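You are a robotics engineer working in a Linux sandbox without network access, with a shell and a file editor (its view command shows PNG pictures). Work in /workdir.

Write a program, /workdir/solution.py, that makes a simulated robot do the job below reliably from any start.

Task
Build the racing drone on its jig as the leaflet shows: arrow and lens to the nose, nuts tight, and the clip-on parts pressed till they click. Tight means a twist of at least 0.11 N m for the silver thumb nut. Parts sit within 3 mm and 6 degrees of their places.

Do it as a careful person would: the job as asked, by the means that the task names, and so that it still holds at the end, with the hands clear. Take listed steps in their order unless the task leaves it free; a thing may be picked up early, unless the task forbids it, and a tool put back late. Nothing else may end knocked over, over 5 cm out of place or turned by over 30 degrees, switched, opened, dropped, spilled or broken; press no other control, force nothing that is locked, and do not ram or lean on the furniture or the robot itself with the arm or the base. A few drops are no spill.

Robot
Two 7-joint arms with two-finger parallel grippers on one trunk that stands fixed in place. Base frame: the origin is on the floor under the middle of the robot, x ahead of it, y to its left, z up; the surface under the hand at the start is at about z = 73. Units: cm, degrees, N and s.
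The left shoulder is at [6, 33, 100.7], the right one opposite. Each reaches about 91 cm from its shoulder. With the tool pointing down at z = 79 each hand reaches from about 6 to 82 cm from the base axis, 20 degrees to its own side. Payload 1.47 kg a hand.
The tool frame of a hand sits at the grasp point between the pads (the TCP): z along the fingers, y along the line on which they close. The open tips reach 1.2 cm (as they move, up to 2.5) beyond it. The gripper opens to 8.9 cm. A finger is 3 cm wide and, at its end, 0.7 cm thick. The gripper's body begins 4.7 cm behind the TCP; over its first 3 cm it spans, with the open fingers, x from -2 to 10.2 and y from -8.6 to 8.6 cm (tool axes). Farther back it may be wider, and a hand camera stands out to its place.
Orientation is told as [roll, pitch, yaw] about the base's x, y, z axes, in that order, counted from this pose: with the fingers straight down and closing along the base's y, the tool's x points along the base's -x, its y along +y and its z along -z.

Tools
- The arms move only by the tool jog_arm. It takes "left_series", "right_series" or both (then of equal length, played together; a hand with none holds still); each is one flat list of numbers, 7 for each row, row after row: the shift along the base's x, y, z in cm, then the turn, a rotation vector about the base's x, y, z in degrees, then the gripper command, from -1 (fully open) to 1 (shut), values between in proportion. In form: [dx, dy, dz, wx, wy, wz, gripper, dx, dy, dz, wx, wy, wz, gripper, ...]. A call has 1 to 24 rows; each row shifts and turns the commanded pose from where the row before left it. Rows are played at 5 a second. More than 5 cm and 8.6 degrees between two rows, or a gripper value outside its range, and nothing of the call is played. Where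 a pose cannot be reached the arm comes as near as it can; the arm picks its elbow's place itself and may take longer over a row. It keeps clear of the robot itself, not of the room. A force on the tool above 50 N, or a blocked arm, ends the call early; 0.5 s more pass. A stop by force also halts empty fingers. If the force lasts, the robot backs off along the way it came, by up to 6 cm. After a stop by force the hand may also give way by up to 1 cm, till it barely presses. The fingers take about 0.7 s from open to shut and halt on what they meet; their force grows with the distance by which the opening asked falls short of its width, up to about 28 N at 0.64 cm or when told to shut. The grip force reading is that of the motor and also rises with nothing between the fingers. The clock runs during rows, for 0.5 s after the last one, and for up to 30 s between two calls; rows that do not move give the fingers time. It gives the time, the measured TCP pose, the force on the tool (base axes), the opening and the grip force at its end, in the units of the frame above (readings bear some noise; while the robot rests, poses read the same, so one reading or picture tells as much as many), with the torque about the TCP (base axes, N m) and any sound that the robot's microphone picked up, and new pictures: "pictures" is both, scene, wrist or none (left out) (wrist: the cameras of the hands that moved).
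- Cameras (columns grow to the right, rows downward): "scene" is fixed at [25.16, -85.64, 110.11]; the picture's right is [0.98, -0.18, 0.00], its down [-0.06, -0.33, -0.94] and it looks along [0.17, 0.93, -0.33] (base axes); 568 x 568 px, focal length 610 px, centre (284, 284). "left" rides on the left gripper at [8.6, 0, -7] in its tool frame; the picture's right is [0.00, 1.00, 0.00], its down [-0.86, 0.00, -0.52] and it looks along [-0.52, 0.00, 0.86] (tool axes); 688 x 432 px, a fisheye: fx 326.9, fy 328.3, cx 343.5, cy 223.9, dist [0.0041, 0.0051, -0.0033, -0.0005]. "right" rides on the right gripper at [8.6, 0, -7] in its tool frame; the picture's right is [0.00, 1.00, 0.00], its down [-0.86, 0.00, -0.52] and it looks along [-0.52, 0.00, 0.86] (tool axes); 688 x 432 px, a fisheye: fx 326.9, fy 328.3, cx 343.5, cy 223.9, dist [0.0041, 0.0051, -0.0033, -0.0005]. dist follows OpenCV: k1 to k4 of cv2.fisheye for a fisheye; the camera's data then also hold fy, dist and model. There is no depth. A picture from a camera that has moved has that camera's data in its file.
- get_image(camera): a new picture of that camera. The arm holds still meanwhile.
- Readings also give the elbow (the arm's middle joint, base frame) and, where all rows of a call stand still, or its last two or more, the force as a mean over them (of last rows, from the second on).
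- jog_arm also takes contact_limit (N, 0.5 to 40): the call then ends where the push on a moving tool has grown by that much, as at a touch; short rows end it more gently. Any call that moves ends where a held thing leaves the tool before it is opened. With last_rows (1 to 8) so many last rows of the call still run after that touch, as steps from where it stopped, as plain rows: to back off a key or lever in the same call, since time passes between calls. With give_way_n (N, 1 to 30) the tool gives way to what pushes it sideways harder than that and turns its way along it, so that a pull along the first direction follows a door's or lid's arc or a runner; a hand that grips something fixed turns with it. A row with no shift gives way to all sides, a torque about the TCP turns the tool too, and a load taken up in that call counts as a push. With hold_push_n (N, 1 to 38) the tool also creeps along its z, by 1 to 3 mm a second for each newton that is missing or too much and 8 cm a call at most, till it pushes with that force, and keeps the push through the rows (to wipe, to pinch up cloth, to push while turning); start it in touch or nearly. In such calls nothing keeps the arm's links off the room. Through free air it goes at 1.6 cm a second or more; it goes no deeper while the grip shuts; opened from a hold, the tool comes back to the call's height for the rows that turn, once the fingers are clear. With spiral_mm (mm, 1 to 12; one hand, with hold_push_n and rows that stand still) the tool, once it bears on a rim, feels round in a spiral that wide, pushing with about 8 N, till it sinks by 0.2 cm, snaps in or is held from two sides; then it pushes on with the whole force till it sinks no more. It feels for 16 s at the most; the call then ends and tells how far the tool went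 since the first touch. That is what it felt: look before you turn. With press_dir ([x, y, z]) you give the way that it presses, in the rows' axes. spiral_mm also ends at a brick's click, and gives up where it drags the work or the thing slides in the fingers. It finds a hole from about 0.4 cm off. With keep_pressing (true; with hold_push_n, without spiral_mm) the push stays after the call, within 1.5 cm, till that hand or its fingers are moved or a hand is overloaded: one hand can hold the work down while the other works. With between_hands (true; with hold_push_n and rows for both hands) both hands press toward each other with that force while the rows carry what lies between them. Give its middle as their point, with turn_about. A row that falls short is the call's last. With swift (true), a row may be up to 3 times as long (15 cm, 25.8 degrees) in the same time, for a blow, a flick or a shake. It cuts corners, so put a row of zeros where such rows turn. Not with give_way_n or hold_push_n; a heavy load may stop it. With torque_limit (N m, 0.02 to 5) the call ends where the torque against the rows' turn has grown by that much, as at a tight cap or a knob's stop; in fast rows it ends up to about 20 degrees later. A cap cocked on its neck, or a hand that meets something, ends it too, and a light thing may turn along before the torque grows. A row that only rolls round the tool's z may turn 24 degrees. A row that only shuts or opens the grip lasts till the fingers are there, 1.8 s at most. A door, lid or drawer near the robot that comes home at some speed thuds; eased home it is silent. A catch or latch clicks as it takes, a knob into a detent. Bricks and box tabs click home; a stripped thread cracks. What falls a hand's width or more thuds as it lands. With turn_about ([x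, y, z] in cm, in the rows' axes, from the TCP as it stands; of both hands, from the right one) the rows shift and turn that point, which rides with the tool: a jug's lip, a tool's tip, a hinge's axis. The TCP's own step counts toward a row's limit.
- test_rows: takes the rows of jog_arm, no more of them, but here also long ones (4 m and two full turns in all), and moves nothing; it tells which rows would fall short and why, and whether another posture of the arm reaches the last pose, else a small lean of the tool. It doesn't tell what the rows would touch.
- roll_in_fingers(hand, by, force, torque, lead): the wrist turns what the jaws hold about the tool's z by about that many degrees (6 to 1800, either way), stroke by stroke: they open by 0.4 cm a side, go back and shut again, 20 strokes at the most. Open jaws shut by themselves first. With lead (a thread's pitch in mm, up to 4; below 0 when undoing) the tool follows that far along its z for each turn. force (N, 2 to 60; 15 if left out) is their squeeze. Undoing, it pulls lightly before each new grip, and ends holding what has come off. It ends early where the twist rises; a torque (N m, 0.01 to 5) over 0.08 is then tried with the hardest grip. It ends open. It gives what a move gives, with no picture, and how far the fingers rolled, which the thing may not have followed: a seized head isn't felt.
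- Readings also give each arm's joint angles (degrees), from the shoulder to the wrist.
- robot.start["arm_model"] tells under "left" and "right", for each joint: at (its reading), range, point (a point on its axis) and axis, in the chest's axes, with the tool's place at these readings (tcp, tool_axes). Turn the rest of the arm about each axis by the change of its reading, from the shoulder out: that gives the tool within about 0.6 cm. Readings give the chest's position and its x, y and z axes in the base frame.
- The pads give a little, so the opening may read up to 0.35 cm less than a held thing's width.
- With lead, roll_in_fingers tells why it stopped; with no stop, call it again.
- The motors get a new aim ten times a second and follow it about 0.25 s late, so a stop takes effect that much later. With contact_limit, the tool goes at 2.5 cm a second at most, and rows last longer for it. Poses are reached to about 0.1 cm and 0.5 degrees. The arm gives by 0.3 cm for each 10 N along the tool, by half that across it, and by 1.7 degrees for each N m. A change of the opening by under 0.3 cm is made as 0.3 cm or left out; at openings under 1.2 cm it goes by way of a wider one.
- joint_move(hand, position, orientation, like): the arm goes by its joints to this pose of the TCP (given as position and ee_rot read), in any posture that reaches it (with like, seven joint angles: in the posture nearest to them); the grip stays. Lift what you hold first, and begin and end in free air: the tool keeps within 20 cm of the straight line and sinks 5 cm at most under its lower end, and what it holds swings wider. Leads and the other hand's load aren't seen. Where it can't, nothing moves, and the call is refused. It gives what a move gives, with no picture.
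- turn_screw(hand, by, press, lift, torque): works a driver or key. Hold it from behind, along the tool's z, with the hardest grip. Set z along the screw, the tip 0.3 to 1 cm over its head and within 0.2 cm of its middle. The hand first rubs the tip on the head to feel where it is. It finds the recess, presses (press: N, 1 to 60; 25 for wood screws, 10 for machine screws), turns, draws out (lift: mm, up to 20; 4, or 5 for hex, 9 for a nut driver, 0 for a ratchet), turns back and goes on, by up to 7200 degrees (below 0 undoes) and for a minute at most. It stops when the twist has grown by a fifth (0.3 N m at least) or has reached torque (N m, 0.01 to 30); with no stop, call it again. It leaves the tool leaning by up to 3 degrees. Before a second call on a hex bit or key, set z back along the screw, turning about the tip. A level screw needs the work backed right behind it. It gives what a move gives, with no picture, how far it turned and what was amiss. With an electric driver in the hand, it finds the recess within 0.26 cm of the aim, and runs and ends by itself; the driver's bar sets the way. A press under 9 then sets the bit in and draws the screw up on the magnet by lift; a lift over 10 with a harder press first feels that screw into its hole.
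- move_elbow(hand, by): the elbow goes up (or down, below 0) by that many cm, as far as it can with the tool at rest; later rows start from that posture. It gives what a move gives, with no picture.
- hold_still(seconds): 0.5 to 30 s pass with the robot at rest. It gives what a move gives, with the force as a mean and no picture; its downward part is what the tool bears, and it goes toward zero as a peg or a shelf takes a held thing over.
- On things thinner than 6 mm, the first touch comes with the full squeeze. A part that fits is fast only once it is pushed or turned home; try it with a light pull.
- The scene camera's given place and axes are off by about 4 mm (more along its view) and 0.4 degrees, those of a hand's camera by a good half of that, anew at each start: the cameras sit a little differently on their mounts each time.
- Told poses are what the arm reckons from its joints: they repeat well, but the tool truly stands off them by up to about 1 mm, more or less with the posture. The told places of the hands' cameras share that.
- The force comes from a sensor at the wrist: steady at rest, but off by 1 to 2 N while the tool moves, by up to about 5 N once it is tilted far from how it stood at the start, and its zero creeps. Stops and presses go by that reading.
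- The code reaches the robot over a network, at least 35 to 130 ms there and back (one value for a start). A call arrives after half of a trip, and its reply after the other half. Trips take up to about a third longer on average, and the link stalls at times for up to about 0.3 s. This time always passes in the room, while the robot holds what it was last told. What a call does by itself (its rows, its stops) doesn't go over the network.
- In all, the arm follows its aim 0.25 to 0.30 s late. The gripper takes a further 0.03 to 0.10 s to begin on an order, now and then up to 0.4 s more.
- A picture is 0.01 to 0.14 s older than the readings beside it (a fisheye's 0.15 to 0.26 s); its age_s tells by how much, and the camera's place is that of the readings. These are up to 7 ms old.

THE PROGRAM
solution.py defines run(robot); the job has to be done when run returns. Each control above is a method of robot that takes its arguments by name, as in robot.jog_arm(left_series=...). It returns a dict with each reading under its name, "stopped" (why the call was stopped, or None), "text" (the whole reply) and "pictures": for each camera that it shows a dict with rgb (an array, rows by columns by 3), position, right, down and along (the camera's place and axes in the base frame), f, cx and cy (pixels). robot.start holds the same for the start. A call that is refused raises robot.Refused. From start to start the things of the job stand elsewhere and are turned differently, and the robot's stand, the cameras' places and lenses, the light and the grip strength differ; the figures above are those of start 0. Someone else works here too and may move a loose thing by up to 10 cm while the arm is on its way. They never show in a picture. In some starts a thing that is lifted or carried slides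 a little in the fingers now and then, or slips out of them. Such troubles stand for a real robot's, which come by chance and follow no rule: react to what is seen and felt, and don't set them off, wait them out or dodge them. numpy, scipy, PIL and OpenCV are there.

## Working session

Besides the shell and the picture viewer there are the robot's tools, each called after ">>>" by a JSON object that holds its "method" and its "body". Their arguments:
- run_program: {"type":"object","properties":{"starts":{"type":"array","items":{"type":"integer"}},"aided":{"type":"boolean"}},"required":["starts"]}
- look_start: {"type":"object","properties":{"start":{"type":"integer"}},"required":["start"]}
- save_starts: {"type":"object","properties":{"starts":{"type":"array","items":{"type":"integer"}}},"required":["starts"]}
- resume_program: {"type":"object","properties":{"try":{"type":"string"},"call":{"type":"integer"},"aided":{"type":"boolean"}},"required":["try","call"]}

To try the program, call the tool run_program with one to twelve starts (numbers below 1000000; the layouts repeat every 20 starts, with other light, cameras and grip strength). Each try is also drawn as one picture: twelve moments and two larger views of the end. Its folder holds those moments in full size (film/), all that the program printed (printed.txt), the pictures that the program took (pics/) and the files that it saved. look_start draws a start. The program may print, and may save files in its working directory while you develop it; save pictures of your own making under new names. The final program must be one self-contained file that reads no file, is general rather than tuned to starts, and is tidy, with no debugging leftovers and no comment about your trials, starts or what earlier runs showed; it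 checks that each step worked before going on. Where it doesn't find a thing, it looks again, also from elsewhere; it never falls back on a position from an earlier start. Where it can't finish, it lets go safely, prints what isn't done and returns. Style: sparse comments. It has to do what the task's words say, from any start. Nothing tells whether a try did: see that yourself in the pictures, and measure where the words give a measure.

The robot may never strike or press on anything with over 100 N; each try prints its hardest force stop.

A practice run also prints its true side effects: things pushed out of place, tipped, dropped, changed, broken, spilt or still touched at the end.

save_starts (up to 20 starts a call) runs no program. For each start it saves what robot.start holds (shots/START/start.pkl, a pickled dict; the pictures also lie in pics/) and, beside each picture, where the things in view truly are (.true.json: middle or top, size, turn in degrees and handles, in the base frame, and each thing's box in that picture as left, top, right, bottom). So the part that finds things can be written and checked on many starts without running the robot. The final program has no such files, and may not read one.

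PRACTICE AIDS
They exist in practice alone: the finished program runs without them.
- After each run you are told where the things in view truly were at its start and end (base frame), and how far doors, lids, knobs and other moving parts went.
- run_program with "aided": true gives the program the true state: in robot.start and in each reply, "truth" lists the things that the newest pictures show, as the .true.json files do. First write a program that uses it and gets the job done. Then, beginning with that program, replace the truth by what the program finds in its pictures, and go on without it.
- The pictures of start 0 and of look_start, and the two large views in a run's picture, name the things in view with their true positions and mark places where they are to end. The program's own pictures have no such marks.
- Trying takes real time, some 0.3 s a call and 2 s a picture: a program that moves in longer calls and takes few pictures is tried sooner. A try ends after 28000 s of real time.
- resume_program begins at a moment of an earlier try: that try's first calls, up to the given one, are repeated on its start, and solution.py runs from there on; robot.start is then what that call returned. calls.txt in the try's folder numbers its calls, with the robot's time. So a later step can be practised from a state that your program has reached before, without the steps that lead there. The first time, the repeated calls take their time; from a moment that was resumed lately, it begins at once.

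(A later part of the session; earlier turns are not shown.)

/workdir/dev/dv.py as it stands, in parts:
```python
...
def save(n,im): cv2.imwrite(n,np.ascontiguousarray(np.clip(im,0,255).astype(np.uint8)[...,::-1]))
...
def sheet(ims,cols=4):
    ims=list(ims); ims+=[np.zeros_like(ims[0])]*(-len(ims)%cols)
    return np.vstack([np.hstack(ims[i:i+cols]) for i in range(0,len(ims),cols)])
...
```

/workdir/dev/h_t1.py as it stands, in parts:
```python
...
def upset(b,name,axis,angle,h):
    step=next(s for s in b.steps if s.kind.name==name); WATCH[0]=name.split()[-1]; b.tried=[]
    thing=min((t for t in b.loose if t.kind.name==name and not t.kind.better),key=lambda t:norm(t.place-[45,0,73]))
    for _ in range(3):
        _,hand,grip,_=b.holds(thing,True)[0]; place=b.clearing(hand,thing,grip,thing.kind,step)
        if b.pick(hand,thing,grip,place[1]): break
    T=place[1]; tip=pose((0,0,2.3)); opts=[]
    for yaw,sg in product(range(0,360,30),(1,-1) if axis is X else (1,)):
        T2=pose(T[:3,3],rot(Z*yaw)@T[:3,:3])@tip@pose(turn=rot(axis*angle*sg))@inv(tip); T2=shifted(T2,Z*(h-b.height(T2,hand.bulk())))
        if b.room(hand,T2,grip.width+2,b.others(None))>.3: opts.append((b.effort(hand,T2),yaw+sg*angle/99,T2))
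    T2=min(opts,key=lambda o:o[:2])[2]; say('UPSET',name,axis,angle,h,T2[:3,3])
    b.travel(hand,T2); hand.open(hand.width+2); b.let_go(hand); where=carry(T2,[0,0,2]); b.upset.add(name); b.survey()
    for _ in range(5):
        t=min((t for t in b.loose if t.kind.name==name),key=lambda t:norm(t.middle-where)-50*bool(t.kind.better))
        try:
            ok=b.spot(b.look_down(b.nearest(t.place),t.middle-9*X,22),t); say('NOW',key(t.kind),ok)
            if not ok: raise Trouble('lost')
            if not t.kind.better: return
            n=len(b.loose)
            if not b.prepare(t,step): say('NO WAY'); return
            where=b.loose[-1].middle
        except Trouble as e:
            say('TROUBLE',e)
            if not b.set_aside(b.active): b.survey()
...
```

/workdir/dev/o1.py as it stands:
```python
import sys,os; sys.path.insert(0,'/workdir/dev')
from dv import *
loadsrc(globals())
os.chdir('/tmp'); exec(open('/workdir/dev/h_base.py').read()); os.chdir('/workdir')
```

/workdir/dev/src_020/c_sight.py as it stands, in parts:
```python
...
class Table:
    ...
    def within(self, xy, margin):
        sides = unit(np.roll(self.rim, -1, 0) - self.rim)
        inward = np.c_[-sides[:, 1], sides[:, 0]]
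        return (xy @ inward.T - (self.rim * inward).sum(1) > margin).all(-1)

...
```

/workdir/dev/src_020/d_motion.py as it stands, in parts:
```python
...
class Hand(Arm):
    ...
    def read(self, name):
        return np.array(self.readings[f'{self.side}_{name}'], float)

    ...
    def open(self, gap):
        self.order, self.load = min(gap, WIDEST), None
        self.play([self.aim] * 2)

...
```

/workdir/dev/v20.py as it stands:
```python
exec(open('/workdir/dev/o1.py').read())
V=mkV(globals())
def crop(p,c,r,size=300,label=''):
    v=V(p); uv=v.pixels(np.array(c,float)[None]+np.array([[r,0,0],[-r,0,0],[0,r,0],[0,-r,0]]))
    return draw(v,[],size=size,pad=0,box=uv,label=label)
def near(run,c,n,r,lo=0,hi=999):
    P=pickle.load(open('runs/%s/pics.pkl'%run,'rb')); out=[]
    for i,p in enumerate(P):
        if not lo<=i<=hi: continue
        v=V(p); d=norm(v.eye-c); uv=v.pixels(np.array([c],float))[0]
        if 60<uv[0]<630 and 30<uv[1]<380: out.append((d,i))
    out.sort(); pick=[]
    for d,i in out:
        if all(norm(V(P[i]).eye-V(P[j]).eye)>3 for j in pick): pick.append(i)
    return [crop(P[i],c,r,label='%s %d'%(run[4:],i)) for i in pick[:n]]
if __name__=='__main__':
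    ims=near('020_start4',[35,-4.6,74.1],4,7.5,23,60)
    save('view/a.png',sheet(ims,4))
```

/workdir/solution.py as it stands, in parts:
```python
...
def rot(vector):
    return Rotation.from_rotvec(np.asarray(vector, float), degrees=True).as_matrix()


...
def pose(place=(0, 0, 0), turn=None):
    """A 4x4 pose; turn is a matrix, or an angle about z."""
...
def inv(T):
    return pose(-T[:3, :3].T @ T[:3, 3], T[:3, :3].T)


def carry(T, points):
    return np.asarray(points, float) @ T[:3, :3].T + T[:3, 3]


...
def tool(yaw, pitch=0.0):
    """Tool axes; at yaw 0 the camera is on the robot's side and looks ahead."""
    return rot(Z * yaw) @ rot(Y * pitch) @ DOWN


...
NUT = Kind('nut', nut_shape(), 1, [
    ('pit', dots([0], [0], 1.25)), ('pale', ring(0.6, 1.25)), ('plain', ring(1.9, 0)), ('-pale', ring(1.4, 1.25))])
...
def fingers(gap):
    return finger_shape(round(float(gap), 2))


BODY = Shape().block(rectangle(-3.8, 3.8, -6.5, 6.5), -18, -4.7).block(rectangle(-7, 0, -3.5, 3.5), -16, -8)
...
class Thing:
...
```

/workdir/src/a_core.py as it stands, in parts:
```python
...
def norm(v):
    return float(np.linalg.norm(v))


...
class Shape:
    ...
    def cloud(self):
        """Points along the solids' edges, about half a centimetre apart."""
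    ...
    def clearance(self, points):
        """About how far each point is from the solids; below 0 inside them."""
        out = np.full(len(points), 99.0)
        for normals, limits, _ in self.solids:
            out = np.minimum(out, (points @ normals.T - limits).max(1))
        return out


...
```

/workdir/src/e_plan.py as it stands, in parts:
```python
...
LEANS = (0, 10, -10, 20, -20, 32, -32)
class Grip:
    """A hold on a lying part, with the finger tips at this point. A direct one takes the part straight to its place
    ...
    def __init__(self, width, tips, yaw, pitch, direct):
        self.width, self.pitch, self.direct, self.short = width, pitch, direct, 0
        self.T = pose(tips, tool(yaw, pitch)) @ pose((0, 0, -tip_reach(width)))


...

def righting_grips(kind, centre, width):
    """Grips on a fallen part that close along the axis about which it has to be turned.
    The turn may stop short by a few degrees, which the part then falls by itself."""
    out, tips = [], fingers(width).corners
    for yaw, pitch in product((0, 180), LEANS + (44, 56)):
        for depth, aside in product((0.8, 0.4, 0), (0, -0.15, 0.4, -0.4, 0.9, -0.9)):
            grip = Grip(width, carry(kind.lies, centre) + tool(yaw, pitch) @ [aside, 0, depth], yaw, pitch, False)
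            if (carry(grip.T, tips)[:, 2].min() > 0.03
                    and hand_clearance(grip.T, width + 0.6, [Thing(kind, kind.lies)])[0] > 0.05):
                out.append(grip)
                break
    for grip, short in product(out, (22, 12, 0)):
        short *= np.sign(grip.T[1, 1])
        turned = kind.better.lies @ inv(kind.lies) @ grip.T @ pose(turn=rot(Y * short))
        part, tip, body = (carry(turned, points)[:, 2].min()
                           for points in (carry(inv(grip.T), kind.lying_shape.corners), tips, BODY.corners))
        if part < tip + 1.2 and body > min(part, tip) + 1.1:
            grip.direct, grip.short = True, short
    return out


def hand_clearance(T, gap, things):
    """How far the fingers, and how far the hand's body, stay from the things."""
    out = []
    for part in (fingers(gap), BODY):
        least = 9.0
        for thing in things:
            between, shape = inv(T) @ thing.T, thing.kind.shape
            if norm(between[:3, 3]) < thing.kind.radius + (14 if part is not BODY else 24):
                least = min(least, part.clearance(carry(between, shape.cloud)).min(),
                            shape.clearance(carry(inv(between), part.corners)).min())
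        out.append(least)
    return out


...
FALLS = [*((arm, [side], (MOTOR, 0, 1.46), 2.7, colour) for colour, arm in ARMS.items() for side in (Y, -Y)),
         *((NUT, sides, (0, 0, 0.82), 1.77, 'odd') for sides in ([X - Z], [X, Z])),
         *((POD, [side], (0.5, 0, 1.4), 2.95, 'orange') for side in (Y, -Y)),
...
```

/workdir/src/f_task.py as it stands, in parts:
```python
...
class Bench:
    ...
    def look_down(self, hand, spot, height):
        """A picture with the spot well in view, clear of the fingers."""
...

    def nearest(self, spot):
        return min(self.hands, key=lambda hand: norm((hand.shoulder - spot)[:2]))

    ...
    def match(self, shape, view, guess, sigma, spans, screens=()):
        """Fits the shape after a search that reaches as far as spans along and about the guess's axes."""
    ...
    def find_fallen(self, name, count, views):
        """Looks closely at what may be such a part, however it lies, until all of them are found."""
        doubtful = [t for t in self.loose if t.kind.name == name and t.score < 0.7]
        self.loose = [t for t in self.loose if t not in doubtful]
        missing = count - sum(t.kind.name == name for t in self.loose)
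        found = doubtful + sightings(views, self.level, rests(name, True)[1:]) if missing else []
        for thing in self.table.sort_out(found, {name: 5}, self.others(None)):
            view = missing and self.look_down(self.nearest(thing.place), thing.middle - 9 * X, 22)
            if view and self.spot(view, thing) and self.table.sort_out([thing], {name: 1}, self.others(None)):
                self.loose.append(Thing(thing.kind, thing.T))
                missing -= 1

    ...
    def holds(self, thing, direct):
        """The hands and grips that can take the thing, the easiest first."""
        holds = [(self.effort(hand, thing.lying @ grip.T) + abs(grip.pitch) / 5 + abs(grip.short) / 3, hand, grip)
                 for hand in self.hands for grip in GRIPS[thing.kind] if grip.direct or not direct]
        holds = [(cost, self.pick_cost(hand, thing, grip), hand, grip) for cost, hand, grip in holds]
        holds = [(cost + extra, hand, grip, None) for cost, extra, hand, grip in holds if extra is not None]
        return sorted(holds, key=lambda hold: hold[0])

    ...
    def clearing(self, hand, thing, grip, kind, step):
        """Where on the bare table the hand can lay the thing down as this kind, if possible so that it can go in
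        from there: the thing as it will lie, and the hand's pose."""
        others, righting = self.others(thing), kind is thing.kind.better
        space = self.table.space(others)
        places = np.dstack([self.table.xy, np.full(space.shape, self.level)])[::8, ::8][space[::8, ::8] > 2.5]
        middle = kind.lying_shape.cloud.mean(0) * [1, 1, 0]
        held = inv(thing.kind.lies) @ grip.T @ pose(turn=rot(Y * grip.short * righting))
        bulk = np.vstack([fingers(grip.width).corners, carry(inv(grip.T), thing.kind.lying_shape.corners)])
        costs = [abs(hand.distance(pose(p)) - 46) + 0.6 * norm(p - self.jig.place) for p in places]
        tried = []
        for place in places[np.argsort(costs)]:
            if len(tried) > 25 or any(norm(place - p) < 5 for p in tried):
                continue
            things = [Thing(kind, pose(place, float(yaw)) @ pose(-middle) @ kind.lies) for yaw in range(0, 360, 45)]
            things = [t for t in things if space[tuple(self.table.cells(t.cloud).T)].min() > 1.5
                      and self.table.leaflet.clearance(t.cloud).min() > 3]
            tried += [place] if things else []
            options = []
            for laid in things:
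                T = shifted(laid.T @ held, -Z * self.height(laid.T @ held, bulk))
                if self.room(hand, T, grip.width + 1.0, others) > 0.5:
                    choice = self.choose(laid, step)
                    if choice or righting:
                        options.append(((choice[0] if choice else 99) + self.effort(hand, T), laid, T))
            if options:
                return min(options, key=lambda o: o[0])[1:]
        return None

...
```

```bash
cd /workdir && cat > dev/u.py <<'EOF'
import sys,re,glob
for d in sorted(glob.glob('runs/%s_start%s'%(sys.argv[1],sys.argv[2] if len(sys.argv)>2 else '*'))):
    print('==',d); last={}; out=[]; pic=0; call=0
    for l in open(d+'/log.txt'):
        m=re.match(r'(\d+) pic (\d+)',l)
        if m: pic=int(m[2]); call=int(m[1])
        m=re.match(r'  truth (.*) \[(.*)\] yaw (\S+) tilt (\S+)',l)
        if m:
            k=(m[1],tuple(round(float(x)) for x in m[2].split(',')[:2]),round(float(m[4])/10))
            if k not in last: last[k]=1; out.append(' t:%s[%s]%s'%(m[1].split()[-1],m[2].replace(' ',''),m[4]))
        elif l.startswith('# UPSET'): out.append('\np%d '%pic+' '.join(l.split()[2:4]))
        elif l.startswith('# NOW'): out.append(' NOW '+l[6:].strip().replace(' True',''))
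        elif l.startswith('# fetch'): w=l.split('[')[0].split(); out.append(' f(%s %s %s p%d)'%(w[-3][0],w[-2],l.split()[-1][0],pic))
        elif l.startswith(('# TROUBLE','# CRASH','# NO WAY')): out.append(' !'+l[2:].strip().replace('TROUBLE ','')[:34]+'@c%d'%call)
    print(''.join(out))
EOF
python dev/u.py 021
```

```text
== runs/021_start17

p22 red arm NOW red arm False !lost@c119 NOW red arm False !lost@c168 NOW red arm False !lost@c217 NOW red arm False !lost@c266 NOW red arm False !lost@c315
p144 nut [0. t:nut[35.4,-1.9,73.6]180 NOW nut#2 !NO WAY@c421
p166 blue arm !CRASH Traceback (most recent call @c429
p187 nut [1. t:nut[51.5,20.9,74.2]90 NOW nut
p211 camera pod t:pod[49.4,27.5,74.2]50 NOW camera pod#2 f(l 0 F p236) NOW camera pod#3 f(l 20 T p238) NOW camera pod False !lost@c639 NOW camera pod False !lost@c697 NOW camera pod False !lost@c763
p313 deck [0. t:deck[33.4,8.7,76.6]70 NOW deck False !lost@c909 NOW deck False !lost@c976 NOW deck False !lost@c1067 NOW deck False !lost@c1161 NOW deck False !lost@c1239
== runs/021_start19

p22 red arm t:arm[22.6,-11.0,3.1]137 NOW red arm
p46 nut [0. t:nut[45.2,-14.4,73.8]90 NOW nut False !lost@c200 NOW nut#1 f(l 0 T p94) NOW nut#2 f(r -32 T p96) t:nut[45.0,-12.1,73.8]90 NOW nut#2 f(l -20 T p99) !the grip on the nut is amiss@c290 t:nut[38.5,-19.7,73.8]47 NOW nut#1 f(l 0 T p122) t:arm[22.2,-11.3,3.1]136
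p126 blue arm NOW blue arm
p153 nut [1. t:nut[28.4,-11.8,73.6]180 NOW nut#1 f(l 0 T p180) NOW nut#3 f(l -32 T p182) t:nut[30.2,-5.0,73.8]90 NOW nut#2 f(l -32 T p185) t:nut[29.9,-4.7,73.6]180 NOW nut#3 f(l -20 T p188) t:nut[32.5,-4.8,73.8]90 NOW nut#1 f(l 0 T p191)
p194 camera pod NOW camera pod#4 f(r -32 T p222) NOW camera pod#2 f(l 0 F p224) NOW camera pod#4 f(l -32 T p226) NOW camera pod#2 f(l 0 F p228) NOW camera pod#2 f(l 0 F p230)
p233 deck [0. t:deck[33.0,11.7,76.6]70 !CRASH Traceback (most recent call @c821
== runs/021_start20

p22 red arm t:arm[41.4,-6.6,74.1]90 NOW red arm#1 f(l 0 F p31) t:arm[32.7,-7.2,74.1]90 NOW red arm#1 f(l -32 T p34) NOW red arm#2 f(l -32 T p37) NOW red arm#2 f(l -32 T p39) NOW red arm#2 f(l -32 T p41)
p44 nut [0. NOW nut#1 f(l 56 T p53) NOW nut False !lost@c187 NOW nut False !lost@c211 NOW nut False !lost@c235 NOW nut False !lost@c259
p92 blue arm !CRASH Traceback (most recent call @c289
p102 nut [1. t:nut[40.6,-3.4,73.8]90 NOW nut#2 !NO WAY@c348
p114 camera pod NOW camera pod#5 !NO WAY@c387
p126 deck [0. t:deck[53.3,-5.1,76.6]70 !CRASH Traceback (most recent call @c487
== runs/021_start22

p22 red arm NOW red arm False !lost@c93 NOW red arm#1 f(r 0 F p40) !CRASH Traceback (most recent call @c120
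p51 nut [0. t:nut[27.1,-8.4,73.6]180 NOW nut
p62 blue arm t:arm[29.6,7.8,74.1]90 NOW blue arm#2 f(r -32 T p73) NOW blue arm
p78 nut [1. NOW nut
p101 camera pod t:pod[49.7,18.5,74.2]50 NOW camera pod#3 f(l 0 T p113) NOW camera pod
p118 deck [0. t:deck[28.0,7.8,76.6]70 !CRASH Traceback (most recent call @c455
```

```bash
cd /workdir && for s in 17 19 20 22; do grep -A16 CRASH runs/021_start$s/log.txt | grep -E '^[A-Za-z<].*(Error|Trouble)|line [0-9]+, in (upset|pick|move|clearing|choose)' | cut -c1-110; done; grep -B12 -A3 'grip on the nut is amiss' runs/021_start19/log.txt | grep -v truth | cut -c1-190
```

```text
  File "solution.py", line 1932, in upset
<run_path>.Trouble: the blue arm slipped out of the fingers
  File "solution.py", line 1934, in upset
ValueError: min() iterable argument is empty
  File "solution.py", line 1932, in upset
<run_path>.Trouble: the blue arm slipped out of the fingers
  File "solution.py", line 1934, in upset
ValueError: min() iterable argument is empty
  File "solution.py", line 1936, in upset
AttributeError: 'NoneType' object has no attribute 'maps'
  File "solution.py", line 1934, in upset
ValueError: min() iterable argument is empty
287 right jog_arm {'right_series': 2} -> [ 30.64 -11.22  88.6 ] [   0.    15.  -179.9] F[ 0.5  0.1 -0.6] M[-0.01  0.04 -0.01] gap 8.89 
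288 right joint_move {} -> [ 21.95 -59.99 109.07] [  -0.1    0.  -179.9] F[ 0.2  0.  -0.6] M[ 0.02  0.04 -0.01] gap 8.89 
289 left joint_move {} -> [ 44.51 -12.48  88.66] [  0.2 -20.2  44.5] F[-0.5  0.1 -0.4] M[-0.02 -0.09 -0.02] gap 8.89 
290 pic 100
# spot nut#2 score 1.00 sup 0.82 [ 44.65 -12.34  73.06] -134.6 nut:0.44/0.31 1:0.48/0.89 2:0.82/1.00 3:0.35/0.73
291 left jog_arm {'left_series': 5} -> [ 44.46 -12.59  80.2 ] [  0.  -20.   45.4] F[-0.5  0.  -0.3] M[ 0.   -0.1  -0.02] gap 2.80 
292 left jog_arm {'left_series': 14, 'contact_limit': 3} -> [ 44.44 -12.57  75.98] [  0.  -20.   45.4] F[-0.6 -0.2  0.2] M[-0.01 -0.14 -0.03] gap 2.80 stopped in row 12 (left hand): TOUCH
# touch 0.04 [-0.04 -0.01 -0.02 -0.   -0.   -0.01]
293 left jog_arm {'left_series': 2} -> [ 44.41 -12.57  76.08] [  0.  -20.1  45.4] F[-0.7 -0.1 -0.3] M[ 0.01 -0.13 -0.02] gap 2.80 
294 left jog_arm {'left_series': 2} -> [ 44.42 -12.57  76.08] [  0.  -20.1  45.4] F[-0.6 -0.1 -0.3] M[ 0.03 -0.12 -0.02] gap 0.00 
# grip gap 0.00 [ 0.03  0.01  0.01  0.01 -0.1   0.  ]
# TROUBLE the grip on the nut is amiss
295 left jog_arm {'left_series': 2} -> [ 44.42 -12.57  76.08] [  0.1 -20.1  45.4] F[-0.7 -0.2 -0.4] M[ 0.03 -0.12 -0.02] gap 2.06 
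296 left jog_arm {'left_series': 5} -> [ 44.41 -12.62  86.46] [  0.  -20.   45.4] F[-0.6 -0.2 -0.5] M[ 0.04 -0.12 -0.01] gap 2.06 
297 left jog_arm {'left_series': 2} -> [ 44.4  -12.62  86.47] [  0.  -20.   45.4] F[-0.7 -0.1 -0.4] M[ 0.02 -0.12 -0.01] gap 8.89 
```

```bash
cd /workdir && python - <<'EOF'
def sub(f,a,b):
    s=open(f).read(); assert s.count(a)==1,(f,a,s.count(a)); open(f,'w').write(s.replace(a,b))
sub('src/f_task.py',"view = missing and self.look_down(self.nearest(thing.place), thing.middle - 9 * X, 22)","view = missing and self.look_aslant(thing.middle)")
sub('src/f_task.py',"""    def nearest(self, spot):""","""    def look_aslant(self, spot):
        hand = self.nearest(spot)
        return self.look_down(hand, spot + 9 * Y, 22) or self.look_down(hand, spot - 9 * Y, 22)

    def nearest(self, spot):""")
sub('src/f_task.py',"""                      and self.table.leaflet.clearance(t.cloud).min() > 3]""","""                      and self.table.leaflet.clearance(t.cloud).min() > 3 and self.table.within(t.cloud[:, :2], 4).all()]""")
sub('dev/h_t1.py',"b.look_down(b.nearest(t.place),t.middle-9*X,22)","b.look_aslant(t.middle)")
EOF
python dev/build.py h_base.py h_t1.py
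```

```text
1960 lines
```

>>> {"method": "run_program", "body": {"starts": [17,19,20,24], "aided": true}}

```text
start 17: the program ran to its end; ended at 1743 s after 813 calls; force stops 0; side effects: none; picture: runs/022_start17/film.png
truly, at the start (base frame, cm): red motor arm middle [32.3, 30.8, 74.5], turned 89.0 degrees; blue motor arm middle [34.1, -15.0, 74.5], turned -39.0 degrees; red motor arm middle [41.8, 35.2, 74.5], turned 122.0 degrees; blue motor arm middle [48.2, -16.0, 74.5], turned 175.0 degrees; gold clamp plate middle [65.3, 29.5, 74.3], turned -77.0 degrees; green speed board middle [28.7, 51.8, 73.4], turned 98.0 degrees; purple flight board middle [55.1, 42.5, 73.4], turned -91.0 degrees; drone top deck middle [58.8, -8.1, 74.7], turned -90.0 degrees; orange camera pod middle [55.6, 29.5, 74.3], turned -117.0 degrees; green antenna mount middle [46.0, -21.3, 73.9], turned 165.0 degrees; silver thumb nut middle [39.6, 25.8, 73.6], turned 121.0 degrees; silver thumb nut middle [51.4, -8.5, 73.6], turned -120.0 degrees; silver thumb nut middle [35.0, 18.5, 73.6], turned -84.0 degrees; silver thumb nut middle [67.7, -0.5, 73.6], turned 66.0 degrees; yellow clip-in battery middle [65.1, 12.9, 74.6], turned -8.0 degrees; red quick-release propeller middle [40.1, 55.0, 73.8], turned -77.0 degrees
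truly, at the end (base frame, cm): red motor arm middle [28.7, 3.8, 73.6], turned -46.0 degrees; blue motor arm middle [34.1, -15.0, 74.5], turned -39.0 degrees; red motor arm middle [41.8, 35.2, 74.5], turned 122.0 degrees; blue motor arm middle [51.4, -16.0, 74.5], turned 157.0 degrees; gold clamp plate middle [65.3, 29.5, 74.3], turned -77.0 degrees; green speed board middle [28.7, 51.8, 73.4], turned 98.0 degrees; purple flight board middle [55.1, 42.5, 73.4], turned -91.0 degrees; drone top deck middle [50.8, -5.0, 74.7], turned -78.0 degrees; orange camera pod middle [38.1, -2.2, 74.3], turned -92.0 degrees; green antenna mount middle [46.0, -21.3, 73.9], turned 165.0 degrees; silver thumb nut middle [39.6, 25.8, 73.6], turned 121.0 degrees; silver thumb nut middle [49.4, 28.0, 73.6], turned -89.0 degrees; silver thumb nut middle [37.5, 9.6, 73.6], turned 66.0 degrees; silver thumb nut middle [67.7, -0.5, 73.6], turned 66.0 degrees; yellow clip-in battery middle [65.1, 12.9, 74.6], turned -8.0 degrees; red quick-release propeller middle [40.1, 55.0, 73.8], turned -77.0 degrees

start 19: the program ran to its end; ended at 2423 s after 1197 calls; force stops 1, the hardest at 50 N; side effects: quad arm2 on the floor; picture: runs/022_start19/film.png
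truly, at the start (base frame, cm): red motor arm middle [29.4, 31.5, 74.5], turned -84.0 degrees; blue motor arm middle [33.3, -15.6, 74.5], turned -97.0 degrees; red motor arm middle [47.1, 28.2, 74.5], turned 116.0 degrees; blue motor arm middle [44.5, -24.1, 74.5], turned -93.0 degrees; gold clamp plate middle [58.9, 28.0, 74.3], turned -112.0 degrees; green speed board middle [37.5, 27.4, 73.4], turned 161.0 degrees; purple flight board middle [53.4, 18.4, 73.4], turned 1.0 degrees; drone top deck middle [56.0, -23.1, 74.7], turned 158.0 degrees; orange camera pod middle [31.9, 19.8, 74.3], turned -124.0 degrees; green antenna mount middle [44.3, 14.1, 74.0], turned 163.0 degrees; silver thumb nut middle [64.5, 13.1, 73.6], turned 31.0 degrees; silver thumb nut middle [31.4, 11.7, 73.6], turned -170.0 degrees; silver thumb nut middle [67.8, -6.0, 73.6], turned -5.0 degrees; silver thumb nut middle [63.5, -19.1, 73.6], turned 98.0 degrees; yellow clip-in battery middle [63.5, 5.1, 74.6], turned 61.0 degrees; red quick-release propeller middle [40.4, 48.2, 73.8], turned -79.0 degrees
truly, at the end (base frame, cm): red motor arm middle [29.4, 31.5, 74.5], turned -84.0 degrees; blue motor arm middle [37.0, 12.9, 74.5], turned -90.0 degrees; red motor arm middle [38.6, -16.5, 1.1], turned -170.0 degrees; blue motor arm middle [44.5, -24.1, 74.5], turned -93.0 degrees; gold clamp plate middle [58.9, 28.0, 74.3], turned -112.0 degrees; green speed board middle [37.5, 27.4, 73.4], turned 161.0 degrees; purple flight board middle [53.4, 18.4, 73.4], turned 1.0 degrees; drone top deck middle [55.5, -34.9, 76.6], turned 102.0 degrees; orange camera pod middle [33.1, -4.8, 74.3], turned 45.0 degrees; green antenna mount middle [44.3, 14.1, 74.0], turned 163.0 degrees; silver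 thumb nut middle [44.0, -13.2, 73.6], turned 24.0 degrees; yellow clip-in battery middle [63.5, 5.1, 74.6], turned 61.0 degrees; red quick-release propeller middle [40.4, 48.2, 73.8], turned -79.0 degrees; blue quick-release propeller middle [38.9, -43.5, 73.8], turned -35.0 degrees; blue quick-release propeller middle [58.8, -38.3, 73.8], turned -167.0 degrees

start 20: the program ran to its end; ended at 1354 s after 613 calls; force stops 0; side effects: quad arm0 on the floor; picture: runs/022_start20/film.png
truly, at the start (base frame, cm): red motor arm middle [34.0, 32.0, 74.5], turned -77.0 degrees; blue motor arm middle [38.4, -20.7, 74.5], turned 179.0 degrees; red motor arm middle [75.0, 40.6, 74.5], turned -65.0 degrees; blue motor arm middle [40.9, 0.8, 74.5], turned -178.0 degrees; gold clamp plate middle [57.9, 29.1, 74.3], turned -107.0 degrees; green speed board middle [66.2, 39.9, 73.4], turned 169.0 degrees; purple flight board middle [47.5, 30.3, 73.4], turned -33.0 degrees; drone top deck middle [44.7, -13.1, 74.7], turned -179.0 degrees; orange camera pod middle [32.7, 14.6, 74.3], turned 37.0 degrees; green antenna mount middle [32.0, 20.6, 73.9], turned -174.0 degrees; silver thumb nut middle [33.7, 9.7, 73.6], turned -15.0 degrees; silver thumb nut middle [51.8, -0.3, 73.6], turned 22.0 degrees; silver thumb nut middle [52.5, -12.0, 73.6], turned 124.0 degrees; silver thumb nut middle [64.9, -5.7, 73.6], turned 76.0 degrees; yellow clip-in battery middle [63.0, 14.1, 74.6], turned -165.0 degrees; red quick-release propeller middle [44.3, 45.9, 73.8], turned -14.0 degrees
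truly, at the end (base frame, cm): blue motor arm middle [38.4, -20.7, 74.5], turned 179.0 degrees; red motor arm middle [75.0, 40.6, 74.5], turned -65.0 degrees; blue motor arm middle [41.0, 0.5, 74.5], turned -179.0 degrees; gold clamp plate middle [57.9, 29.1, 74.3], turned -107.0 degrees; green speed board middle [66.2, 39.9, 73.4], turned 169.0 degrees; purple flight board middle [47.5, 30.3, 73.4], turned -33.0 degrees; drone top deck middle [57.2, -0.3, 74.7], turned 107.0 degrees; orange camera pod middle [52.6, 33.6, 74.3], turned 0.0 degrees; green antenna mount middle [32.0, 20.6, 73.9], turned -174.0 degrees; silver thumb nut middle [33.7, 9.7, 73.6], turned -15.0 degrees; silver thumb nut middle [51.1, 13.9, 75.3], turned 41.0 degrees; silver thumb nut middle [35.9, 3.0, 73.8], turned -46.0 degrees; yellow clip-in battery middle [63.0, 14.1, 74.6], turned -165.0 degrees; red quick-release propeller middle [44.3, 45.9, 73.8], turned -14.0 degrees; blue quick-release propeller middle [41.0, -34.3, 73.8], turned 10.0 degrees; red quick-release propeller middle [59.1, 61.4, 73.8], turned -163.0 degrees

start 24: the program ran to its end; ended at 1419 s after 713 calls; force stops 0; side effects: none; picture: runs/022_start24/film.png
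truly, at the start (base frame, cm): red motor arm middle [33.4, 34.6, 74.5], turned 82.0 degrees; blue motor arm middle [29.7, -14.0, 74.5], turned -75.0 degrees; red motor arm middle [38.7, 33.8, 74.5], turned 90.0 degrees; blue motor arm middle [41.3, -5.7, 74.5], turned -104.0 degrees; gold clamp plate middle [56.8, 37.3, 74.3], turned -123.0 degrees; green speed board middle [50.9, 28.0, 73.4], turned 147.0 degrees; purple flight board middle [30.8, 16.6, 73.4], turned -49.0 degrees; drone top deck middle [55.4, -14.0, 74.7], turned 15.0 degrees; orange camera pod middle [30.6, 2.0, 74.3], turned -25.0 degrees; green antenna mount middle [43.7, 29.4, 73.9], turned -101.0 degrees; silver thumb nut middle [65.2, 17.7, 73.6], turned 18.0 degrees; silver thumb nut middle [54.4, -0.6, 73.6], turned -112.0 degrees; silver thumb nut middle [58.8, -4.5, 73.6], turned 140.0 degrees; silver thumb nut middle [68.1, -17.4, 73.6], turned -88.0 degrees; yellow clip-in battery middle [67.9, 26.2, 74.6], turned 173.0 degrees; red quick-release propeller middle [36.7, 50.0, 73.8], turned 19.0 degrees
truly, at the end (base frame, cm): red motor arm middle [33.4, 34.6, 74.5], turned 82.0 degrees; blue motor arm middle [29.7, -14.0, 74.5], turned -75.0 degrees; red motor arm middle [46.6, -6.9, 74.5], turned -89.0 degrees; blue motor arm middle [48.6, 39.0, 74.5], turned -89.0 degrees; green speed board middle [50.9, 28.0, 73.4], turned 147.0 degrees; purple flight board middle [30.7, 16.8, 73.4], turned -50.0 degrees; drone top deck middle [33.5, 12.1, 75.0], turned 170.0 degrees; orange camera pod middle [35.9, -4.7, 74.3], turned -90.0 degrees; green antenna mount middle [43.7, 29.4, 73.9], turned -101.0 degrees; silver thumb nut middle [65.2, 17.7, 73.6], turned 18.0 degrees; silver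 thumb nut middle [40.5, -2.1, 73.6], turned 147.0 degrees; silver thumb nut middle [58.8, -4.5, 73.6], turned 140.0 degrees; yellow clip-in battery middle [67.9, 26.2, 74.6], turned 173.0 degrees; red quick-release propeller middle [36.7, 50.0, 73.8], turned 19.0 degrees; blue quick-release propeller middle [42.7, -34.7, 73.8], turned 71.0 degrees; blue quick-release propeller middle [59.5, -28.0, 73.8], turned -154.0 degrees
```

```bash
cd /workdir && python dev/u.py 022
```

```text
== runs/022_start17

p22 red arm t:arm[28.7,3.8,73.6]143 NOW red arm
p45 nut [0. t:nut[36.0,-2.8,73.8]90 NOW nut#2 f(r -32 T p72) !the grip on the nut is amiss@c207 t:nut[40.6,-10.9,73.8]90 NOW nut#2 f(r -32 T p100) t:nut[37.5,0.7,73.8]90 NOW nut#2 f(l -32 T p103) t:nut[48.2,28.2,73.8]90 NOW nut#2 f(l 44 T p106) t:nut[50.7,28.7,73.8]90 NOW nut#2 f(l -20 T p109)
p112 blue arm !CRASH Traceback (most recent call @c344
p138 nut [1. t:nut[37.5,9.6,73.6]180 NOW nut#2 f(l -20 T p165) NOW nut#2 f(l -32 T p167) t:nut[35.2,-2.8,73.8]90 NOW nut#2 f(l -32 T p170) t:nut[47.1,29.3,73.6]180 NOW nut#3 f(l -20 T p173) t:nut[48.7,27.5,73.8]90 NOW nut#2 f(l -32 T p176)
p180 camera pod NOW camera pod
p207 deck [0. t:deck[46.8,-5.4,76.6]70 NOW deck#2 f(l -10 T p234) !the grip on the deck is amiss@c724 NOW deck
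== runs/022_start19

p22 red arm t:arm[38.6,-16.5,1.1]90 NOW red arm False !lost@c112 NOW red arm False !lost@c156 NOW red arm False !lost@c200 NOW red arm False !lost@c247 NOW red arm False !lost@c291
p139 nut [0. t:nut[45.1,-14.5,73.8]90 NOW nut#2 f(r -32 T p162) NOW nut
p167 blue arm NOW blue arm
p188 nut [1. t:nut[36.7,-2.8,73.6]180 NOW nut#3 f(l -20 T p211) t:nut[32.5,-4.7,73.8]90 NOW nut#2 f(l -32 T p214) !the grip on the nut is amiss@c572 t:nut[29.6,-11.9,73.8]90 NOW nut#2 f(l -32 T p237) t:nut[31.0,-2.6,73.6]180 NOW nut#3 f(l -32 T p240) t:nut[31.1,-2.6,73.8]90 NOW nut#2 f(r -32 T p243) t:nut[31.1,-2.5,73.9]90
p247 camera pod t:pod[33.9,5.6,74.2]50 NOW camera pod#3 f(l 0 T p270) NOW camera pod
p275 deck [0. t:deck[53.0,-33.5,76.6]70 NOW deck#2 f(r 32 T p298) !the fingers met something@c843 t:deck[53.5,-33.5,76.6]70 NOW deck#2 f(r 32 T p322) !the hand met something@c911 NOW deck#2 f(r 20 T p346) !the grip on the deck is amiss@c975 NOW deck#2 f(r 44 T p371) !the grip on the deck is amiss@c1045 t:deck[55.3,-34.0,76.6]70 NOW deck#2 f(r 32 T p395) !the hand met something@c1112 t:deck[55.5,-34.9,76.6]70
== runs/022_start20

p22 red arm NOW red arm
p45 nut [0. !CRASH Traceback (most recent call @c128 t:nut[51.1,13.9,75.3]180
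p68 blue arm !CRASH Traceback (most recent call @c189
p92 nut [1. t:nut[35.9,3.0,73.8]90 NOW nut#2 !NO WAY@c328
p121 camera pod t:pod[42.9,-5.0,74.2]50 NOW camera pod#3 f(l 0 T p146) NOW camera pod
p151 deck [0. t:deck[53.4,-2.1,76.6]70 NOW deck#2 f(l -10 T p178) !the grip on the deck is amiss@c516 NOW deck
== runs/022_start24

p22 red arm t:arm[35.6,-4.5,74.1]90 NOW red arm#1 f(l 0 F p32) !the grip on the red arm is amiss@c102 NOW red arm#1 f(r 0 F p44) t:arm[46.7,-6.1,74.1]90 NOW red arm#1 f(r -20 T p47) !the red arm slipped out of the fin@c153 NOW red arm
p60 nut [0. t:nut[32.9,1.5,73.8]90 NOW nut#2 f(r 56 T p70) NOW nut
p75 blue arm t:arm[38.0,-7.0,74.1]90 NOW blue arm#1 f(l -32 T p85) NOW blue arm
p90 nut [1. t:nut[37.6,-5.0,73.8]90 NOW nut#2 f(r -32 T p100) t:nut[37.8,0.4,73.8]90 NOW nut#2 f(l -32 T p103) t:nut[35.4,-2.7,73.8]90 NOW nut#2 f(l -32 T p106) t:nut[35.3,-0.5,73.8]90 NOW nut#2 f(r -32 T p109) !the grip on the nut is amiss@c393 NOW nut#2 f(r -20 T p121) t:nut[35.6,-0.2,73.8]90
p125 camera pod t:pod[34.5,-0.5,74.5]90 NOW camera pod#4 f(l -32 T p135) t:pod[34.6,-0.5,74.5]90 NOW camera pod
p140 deck [0. t:deck[33.4,5.6,76.6]70 NOW deck#2 f(l -10 T p150) !the grip on the deck is amiss@c534 NOW deck#2 f(l -10 T p161) !the fingers met something@c568 t:deck[32.2,6.7,76.6]70 NOW deck#2 f(l -20 T p172) !the grip on the deck is amiss@c600 NOW deck#2 f(r -10 T p184) !the grip on the deck is amiss@c638 NOW deck
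```

```bash
cd /workdir && awk '/pic 100$/{f=1} f{print} /pic 103$/{exit}' runs/022_start24/log.txt | grep -v "^  truth" | cut -c1-175; grep -B6 -A2 "50 N\|force on the tool" runs/022_start19/log.txt | grep -v truth | cut -c1-220 | head -12
cat > dev/v24.py <<'EOF'
exec(open('/workdir/dev/v20.py').read().split("if __name__")[0])
ims=[]
for run,idx in (('022_start24',(100,101,102,103,104,105,106,107,108,109)),('022_start17',(101,102,103,104,105))):
    P=pickle.load(open('runs/%s/pics.pkl'%run,'rb'))
    for i in idx:
        p=P[i]; tr=[x for x in p['truth'] if 'nut' in x['name'] and x.get('tilt',0)>5]
        v=V(p); x=min(tr,key=lambda x:norm(np.array(x['centre'])-v.eye)) if tr else None
        ims.append(crop(p,x['centre'] if x else p['tcp'],2,240,'%d %s %s'%(i,x and x['tilt'],x and x['yaw'])))
save('view/a.png',sheet(ims,5))
EOF
python dev/v24.py
```

```text
330 pic 100
# spot nut#2 score 1.00 sup 0.78 [37.62 -4.79 73.01] 51.2 nut:0.42/0.36 1:0.51/0.99 2:0.78/1.00 3:0.43/0.90
# NOW nut#2 True
# fetch nut right -32 -12.0 [37.62 -4.79 73.01] [36.4   1.6  73.01] True
331 right jog_arm {'right_series': 2} -> [30.9   4.19 88.65] [   0.2   15.  -179.9] F[-0.7  1.  -0.1] M[-0.12 -0.1  -0.05] gap 8.87 
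332 right joint_move {} -> [37.92 -4.46 88.92] [  -0.2  -32.  -128.9] F[-1.5  0.6 -0.1] M[-0.08 -0.18  0.17] gap 8.87 
333 pic 101
# spot nut#2 score 1.00 sup 0.83 [37.71 -4.91 73.01] 50.8 nut:0.42/0.25 1:0.52/0.92 2:0.83/1.00 3:0.47/0.75
334 right jog_arm {'right_series': 5} -> [37.93 -4.62 80.2 ] [   0.2  -32.1 -129.2] F[-1.6  0.   0.1] M[ 0.01 -0.21  0.15] gap 2.81 
335 right jog_arm {'right_series': 14, 'contact_limit': 3} -> [37.96 -4.57 75.92] [   0.1  -32.1 -129.1] F[-1.8  0.   0.5] M[-0.01 -0.21  0.17] gap 2.81 stopped in row 13 (rig
# touch -0.04 [ 0.09 -0.02 -0.01 -0.14 -0.1  -0.06]
336 right jog_arm {'right_series': 2} -> [37.95 -4.57 76.02] [   0.2  -32.1 -129.1] F[-1.7  0.1  0. ] M[-0.01 -0.21  0.16] gap 2.81 
337 right jog_arm {'right_series': 2} -> [37.94 -4.6  76.12] [   0.2  -32.1 -129.1] F[-1.7  0.1  0.1] M[ 0.   -0.22  0.16] gap 1.68 
# grip gap 1.68 [-0.05 -0.02 -0.07  0.18 -0.1   0.17]
338 pic 102
# load sup 0.69/70 [ 0.06 -0.    0.01 -0.    0.   -0.12] sup 0.71/61 [ 0.01 -0.    0.11 -0.01  1.72 -0.09]
339 right jog_arm {'right_series': 24} -> [38.   -0.04 85.32] [  0.   46.2 -45.1] F[0.1 0.4 0. ] M[-0.02 -0.04  0.07] gap 1.68 
340 right jog_arm {'right_series': 5} -> [37.97 -0.03 79.82] [ -0.1  45.9 -45.1] F[0.  0.3 0.1] M[-0.01 -0.06  0.05] gap 1.68 
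341 right jog_arm {'right_series': 16, 'contact_limit': 4} -> [37.99 -0.   75.84] [ -0.1  46.  -45.1] F[-0.2  0.6  0.6] M[-0.06 -0.11  0.05] gap 1.68 stopped in row 13 (right 
342 right jog_arm {'right_series': 2} -> [37.99 -0.   75.84] [ -0.1  46.  -45.1] F[-0.4  0.7  0.3] M[-0.06 -0.12  0.04] gap 2.40 
343 right jog_arm {'right_series': 6} -> [37.97 -0.06 86.33] [ -0.2  45.9 -45.1] F[0.  0.5 0.3] M[-0.03 -0.07  0.05] gap 2.40 
344 right jog_arm {'right_series': 2} -> [37.98 -0.06 86.32] [ -0.2  45.9 -45.2] F[0.  0.6 0.3] M[-0.05 -0.07  0.06] gap 8.87 
345 right jog_arm {'right_series': 2} -> [37.93 -0.   88.97] [ -0.2  45.8 -45.2] F[-0.2  0.7  0. ] M[-0.04 -0.06  0.06] gap 8.87 
346 right joint_move {} -> [ 21.98 -60.01 109.05] [ -0.1   0.  179.8] F[-0.8  0.6 -0.1] M[-0.08 -0.12  0.01] gap 8.87 
347 left joint_move {} -> [29.87 10.58 85.99] [ -0.3  14.9 179.8] F[ 0.3 -0.2 -0.4] M[0.05 0.03 0.01] gap 8.84 
348 pic 103
# fetch deck right 32 0.0 [ 52.48 -33.18  73.04] [ 52.4  -14.4   73.07] True
909 right jog_arm {'right_series': 2} -> [ 46.6  -24.34  88.71] [ -0.1  15.  179.8] F[ 0.3 -0.4 -0.7] M[ 0.08 -0.01  0.02] gap 8.86 
910 right joint_move {} -> [ 51.44 -32.93  88.91] [  0.   32.1 165.9] F[ 0.6 -0.4 -0.8] M[ 0.05 -0.01  0.03] gap 8.86 
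911 pic 323
# spot deck#2 score 1.00 sup 0.59 [ 52.45 -33.23  73.03] 165.6 1:0.41/0.78 2:0.59/1.00
912 right jog_arm {'right_series': 5} -> [ 51.6  -32.95  81.09] [  0.   32.1 165.9] F[ 0.4 -0.2  0.4] M[ 0.04 -0.03  0.02] gap 6.61 stopped in row 5 (right hand): the force on the tool passed its limit at 50 N (the readi
    stops so far: 1, the hardest at 50 N
# TROUBLE the hand met something
913 right jog_arm {'right_series': 2} -> [ 51.55 -32.94  81.09] [  0.   32.1 165.9] F[ 0.3 -0.3  0. ] M[ 0.03 -0.04  0.02] gap 6.61 
    stops so far: 1, the hardest at 50 N
914 right jog_arm {'right_series': 4} -> [ 51.58 -32.96  86.02] [ -0.3  32.4 165.7] F[ 0.7 -0.4 -0.9] M[ 0.04 -0.01  0.03] gap 6.54 
    stops so far: 1, the hardest at 50 N
```

View /workdir/view/a.png

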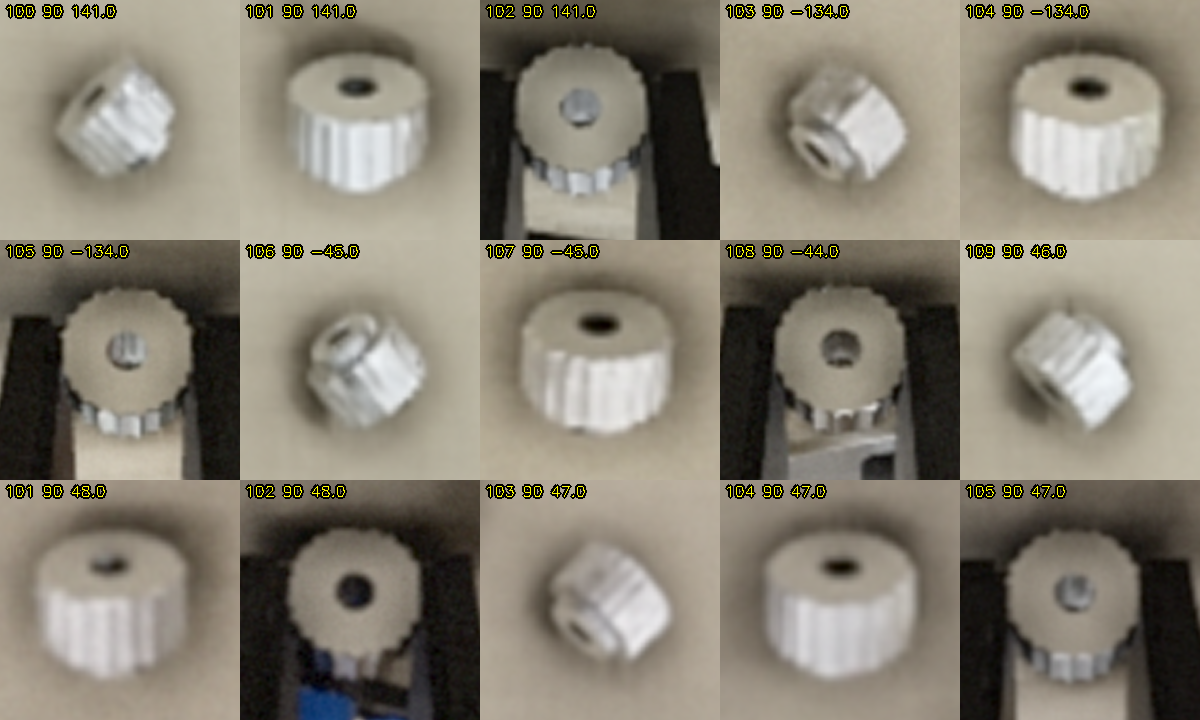

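```bash
cd /workdir && python - <<'EOF'
def sub(f,a,b):
    s=open(f).read(); assert s.count(a)==1,(f,a,s.count(a)); open(f,'w').write(s.replace(a,b))
s=open('src/e_plan.py').read()
a=s.index("def righting_grips"); b=s.index("def hand_clearance")
s=s[:a]+'''def righting_grips(kind, centre, width):
    """Grips on a fallen part that close along the axis about which it has to be turned.
    The turn may stop short by a few degrees, which the part then falls by itself."""
    out, tips, lying = [], fingers(width).corners, [Thing(kind, kind.lies)]
    for yaw, pitch in product((0, 180), LEANS + (44, 56)):
        options = []
        for depth, aside in product((0.8, 0.5, 0.3, 0), (0, -0.15, 0.4, -0.4, 0.9, -0.9)):
            place = carry(kind.lies, centre) + tool(yaw, pitch) @ [aside, 0, depth]
            T = Grip(width, place, yaw, pitch, False).T
            if carry(T, tips)[:, 2].min() < 0.03 or hand_clearance(T, width + 0.6, lying)[0] < 0.05:
                continue
            for short in np.sign(T[1, 1]) * np.array([0, 12, 22]):
                turned = kind.better.lies @ inv(kind.lies) @ T @ pose(turn=rot(Y * short))
                part, tip, body = (carry(turned, points)[:, 2].min()
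                                   for points in (carry(inv(T), kind.lying_shape.corners), tips, BODY.corners))
                grip = Grip(width, place, yaw, pitch, part < tip + 1.2 and body > min(part, tip) + 1.1)
                grip.short = short
                grip.cost += 12 * max(part - tip, 0) + abs(short) / 4 + 10 * (0.8 - depth) ** 2 + abs(aside)
                options.append(grip)
        out += sorted(options, key=lambda grip: (not grip.direct, grip.cost))[:1]
    return out


'''+s[b:]
open('src/e_plan.py','w').write(s)
sub('src/e_plan.py',"self.width, self.pitch, self.direct, self.short = width, pitch, direct, 0","self.width, self.pitch, self.direct, self.short, self.cost = width, pitch, direct, 0, abs(pitch) / 5")
sub('src/e_plan.py',"*((NUT, sides, (0, 0, 0.82), 1.77, 'odd') for sides in ([X - Z], [X, Z])),","(NUT, [X - Z, X, Z], (0, 0, 0.82), 1.77, 'odd'),")
sub('src/f_task.py',"+ abs(grip.pitch) / 5 + abs(grip.short) / 3, hand, grip)","+ grip.cost, hand, grip)")
EOF
python dev/build.py h_base.py h_t1.py && python -c "
import runpy,time; t=time.time(); g=runpy.run_path('solution.py'); print(time.time()-t)
for k,v in g['GRIPS'].items():
    if k.better and 'blue' not in k.name: print(g['key'](k),k.lies[2,:3].round(2),[(x.pitch,int(x.short),round(float(x.cost))) for x in sorted(v,key=lambda x:x.cost) if x.direct][:6],len(v))
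"; rm -f log.txt
```

```text
1962 lines
3.836801290512085
red arm#1 [ 0.08 -0.99 -0.07] [(-10, -22, 9), (-20, -22, 13), (-32, -12, 17), (56, 12, 17), (44, 12, 18), (32, 22, 19)] 14
red arm#2 [ 0.08  0.99 -0.07] [(-10, -22, 9), (-20, -22, 13), (-32, -12, 17), (56, 12, 17), (44, 12, 18), (32, 22, 19)] 14
nut#1 [-0.74  0.    0.67] [(0, 0, 2), (10, 0, 5), (-10, 0, 5), (0, 12, 6), (10, 12, 7), (20, 0, 8)] 18
nut#2 [-1. -0. -0.] [(0, 0, 2), (10, 0, 4), (0, 12, 5), (10, 0, 5), (-10, 0, 5), (-20, 0, 7)] 18
nut#3 [-0.  0. -1.] [(-20, -22, 22), (-32, -22, 25)] 14
camera pod#1 [ 0. -1.  0.] [(-10, -22, 8), (-20, -12, 8), (-32, -12, 10), (44, 12, 13), (56, 0, 14), (32, 22, 14)] 18
camera pod#2 [-0.  1. -0.] [(-10, -22, 8), (-20, -12, 8), (-32, -12, 10), (44, 12, 13), (56, 0, 14), (32, 22, 14)] 18
camera pod#3 [-0.78 -0.    0.62] [(0, 0, 1), (-10, 0, 3), (20, 0, 5), (-20, 0, 5), (10, 12, 5), (10, -12, 5)] 18
camera pod#4 [ 1. -0.  0.] [(-10, -22, 9), (-20, -22, 12), (-32, -12, 14), (56, 12, 16), (44, 22, 16), (32, 22, 18)] 18
camera pod#5 [ 0. -0. -1.] [(-10, -22, 8), (-20, -12, 10), (-32, -22, 13), (32, 22, 14), (56, 12, 16), (44, 22, 16)] 18
deck#1 [ 0.   -1.    0.07] [(-10, -12, 5), (0, -22, 6), (-32, 0, 6), (-20, -12, 7), (32, 12, 10), (20, 22, 10)] 18
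deck#2 [-0.94 -0.    0.34] [(-10, 0, 3), (-20, 0, 5), (32, 0, 7), (-32, 0, 7), (20, 12, 8), (10, 22, 8)] 8
battery#1 [-1. -0. -0.] [(-20, -12, 7), (-32, 0, 7), (-10, -22, 8), (56, 0, 11), (44, 12, 12), (32, 22, 12)] 18
```

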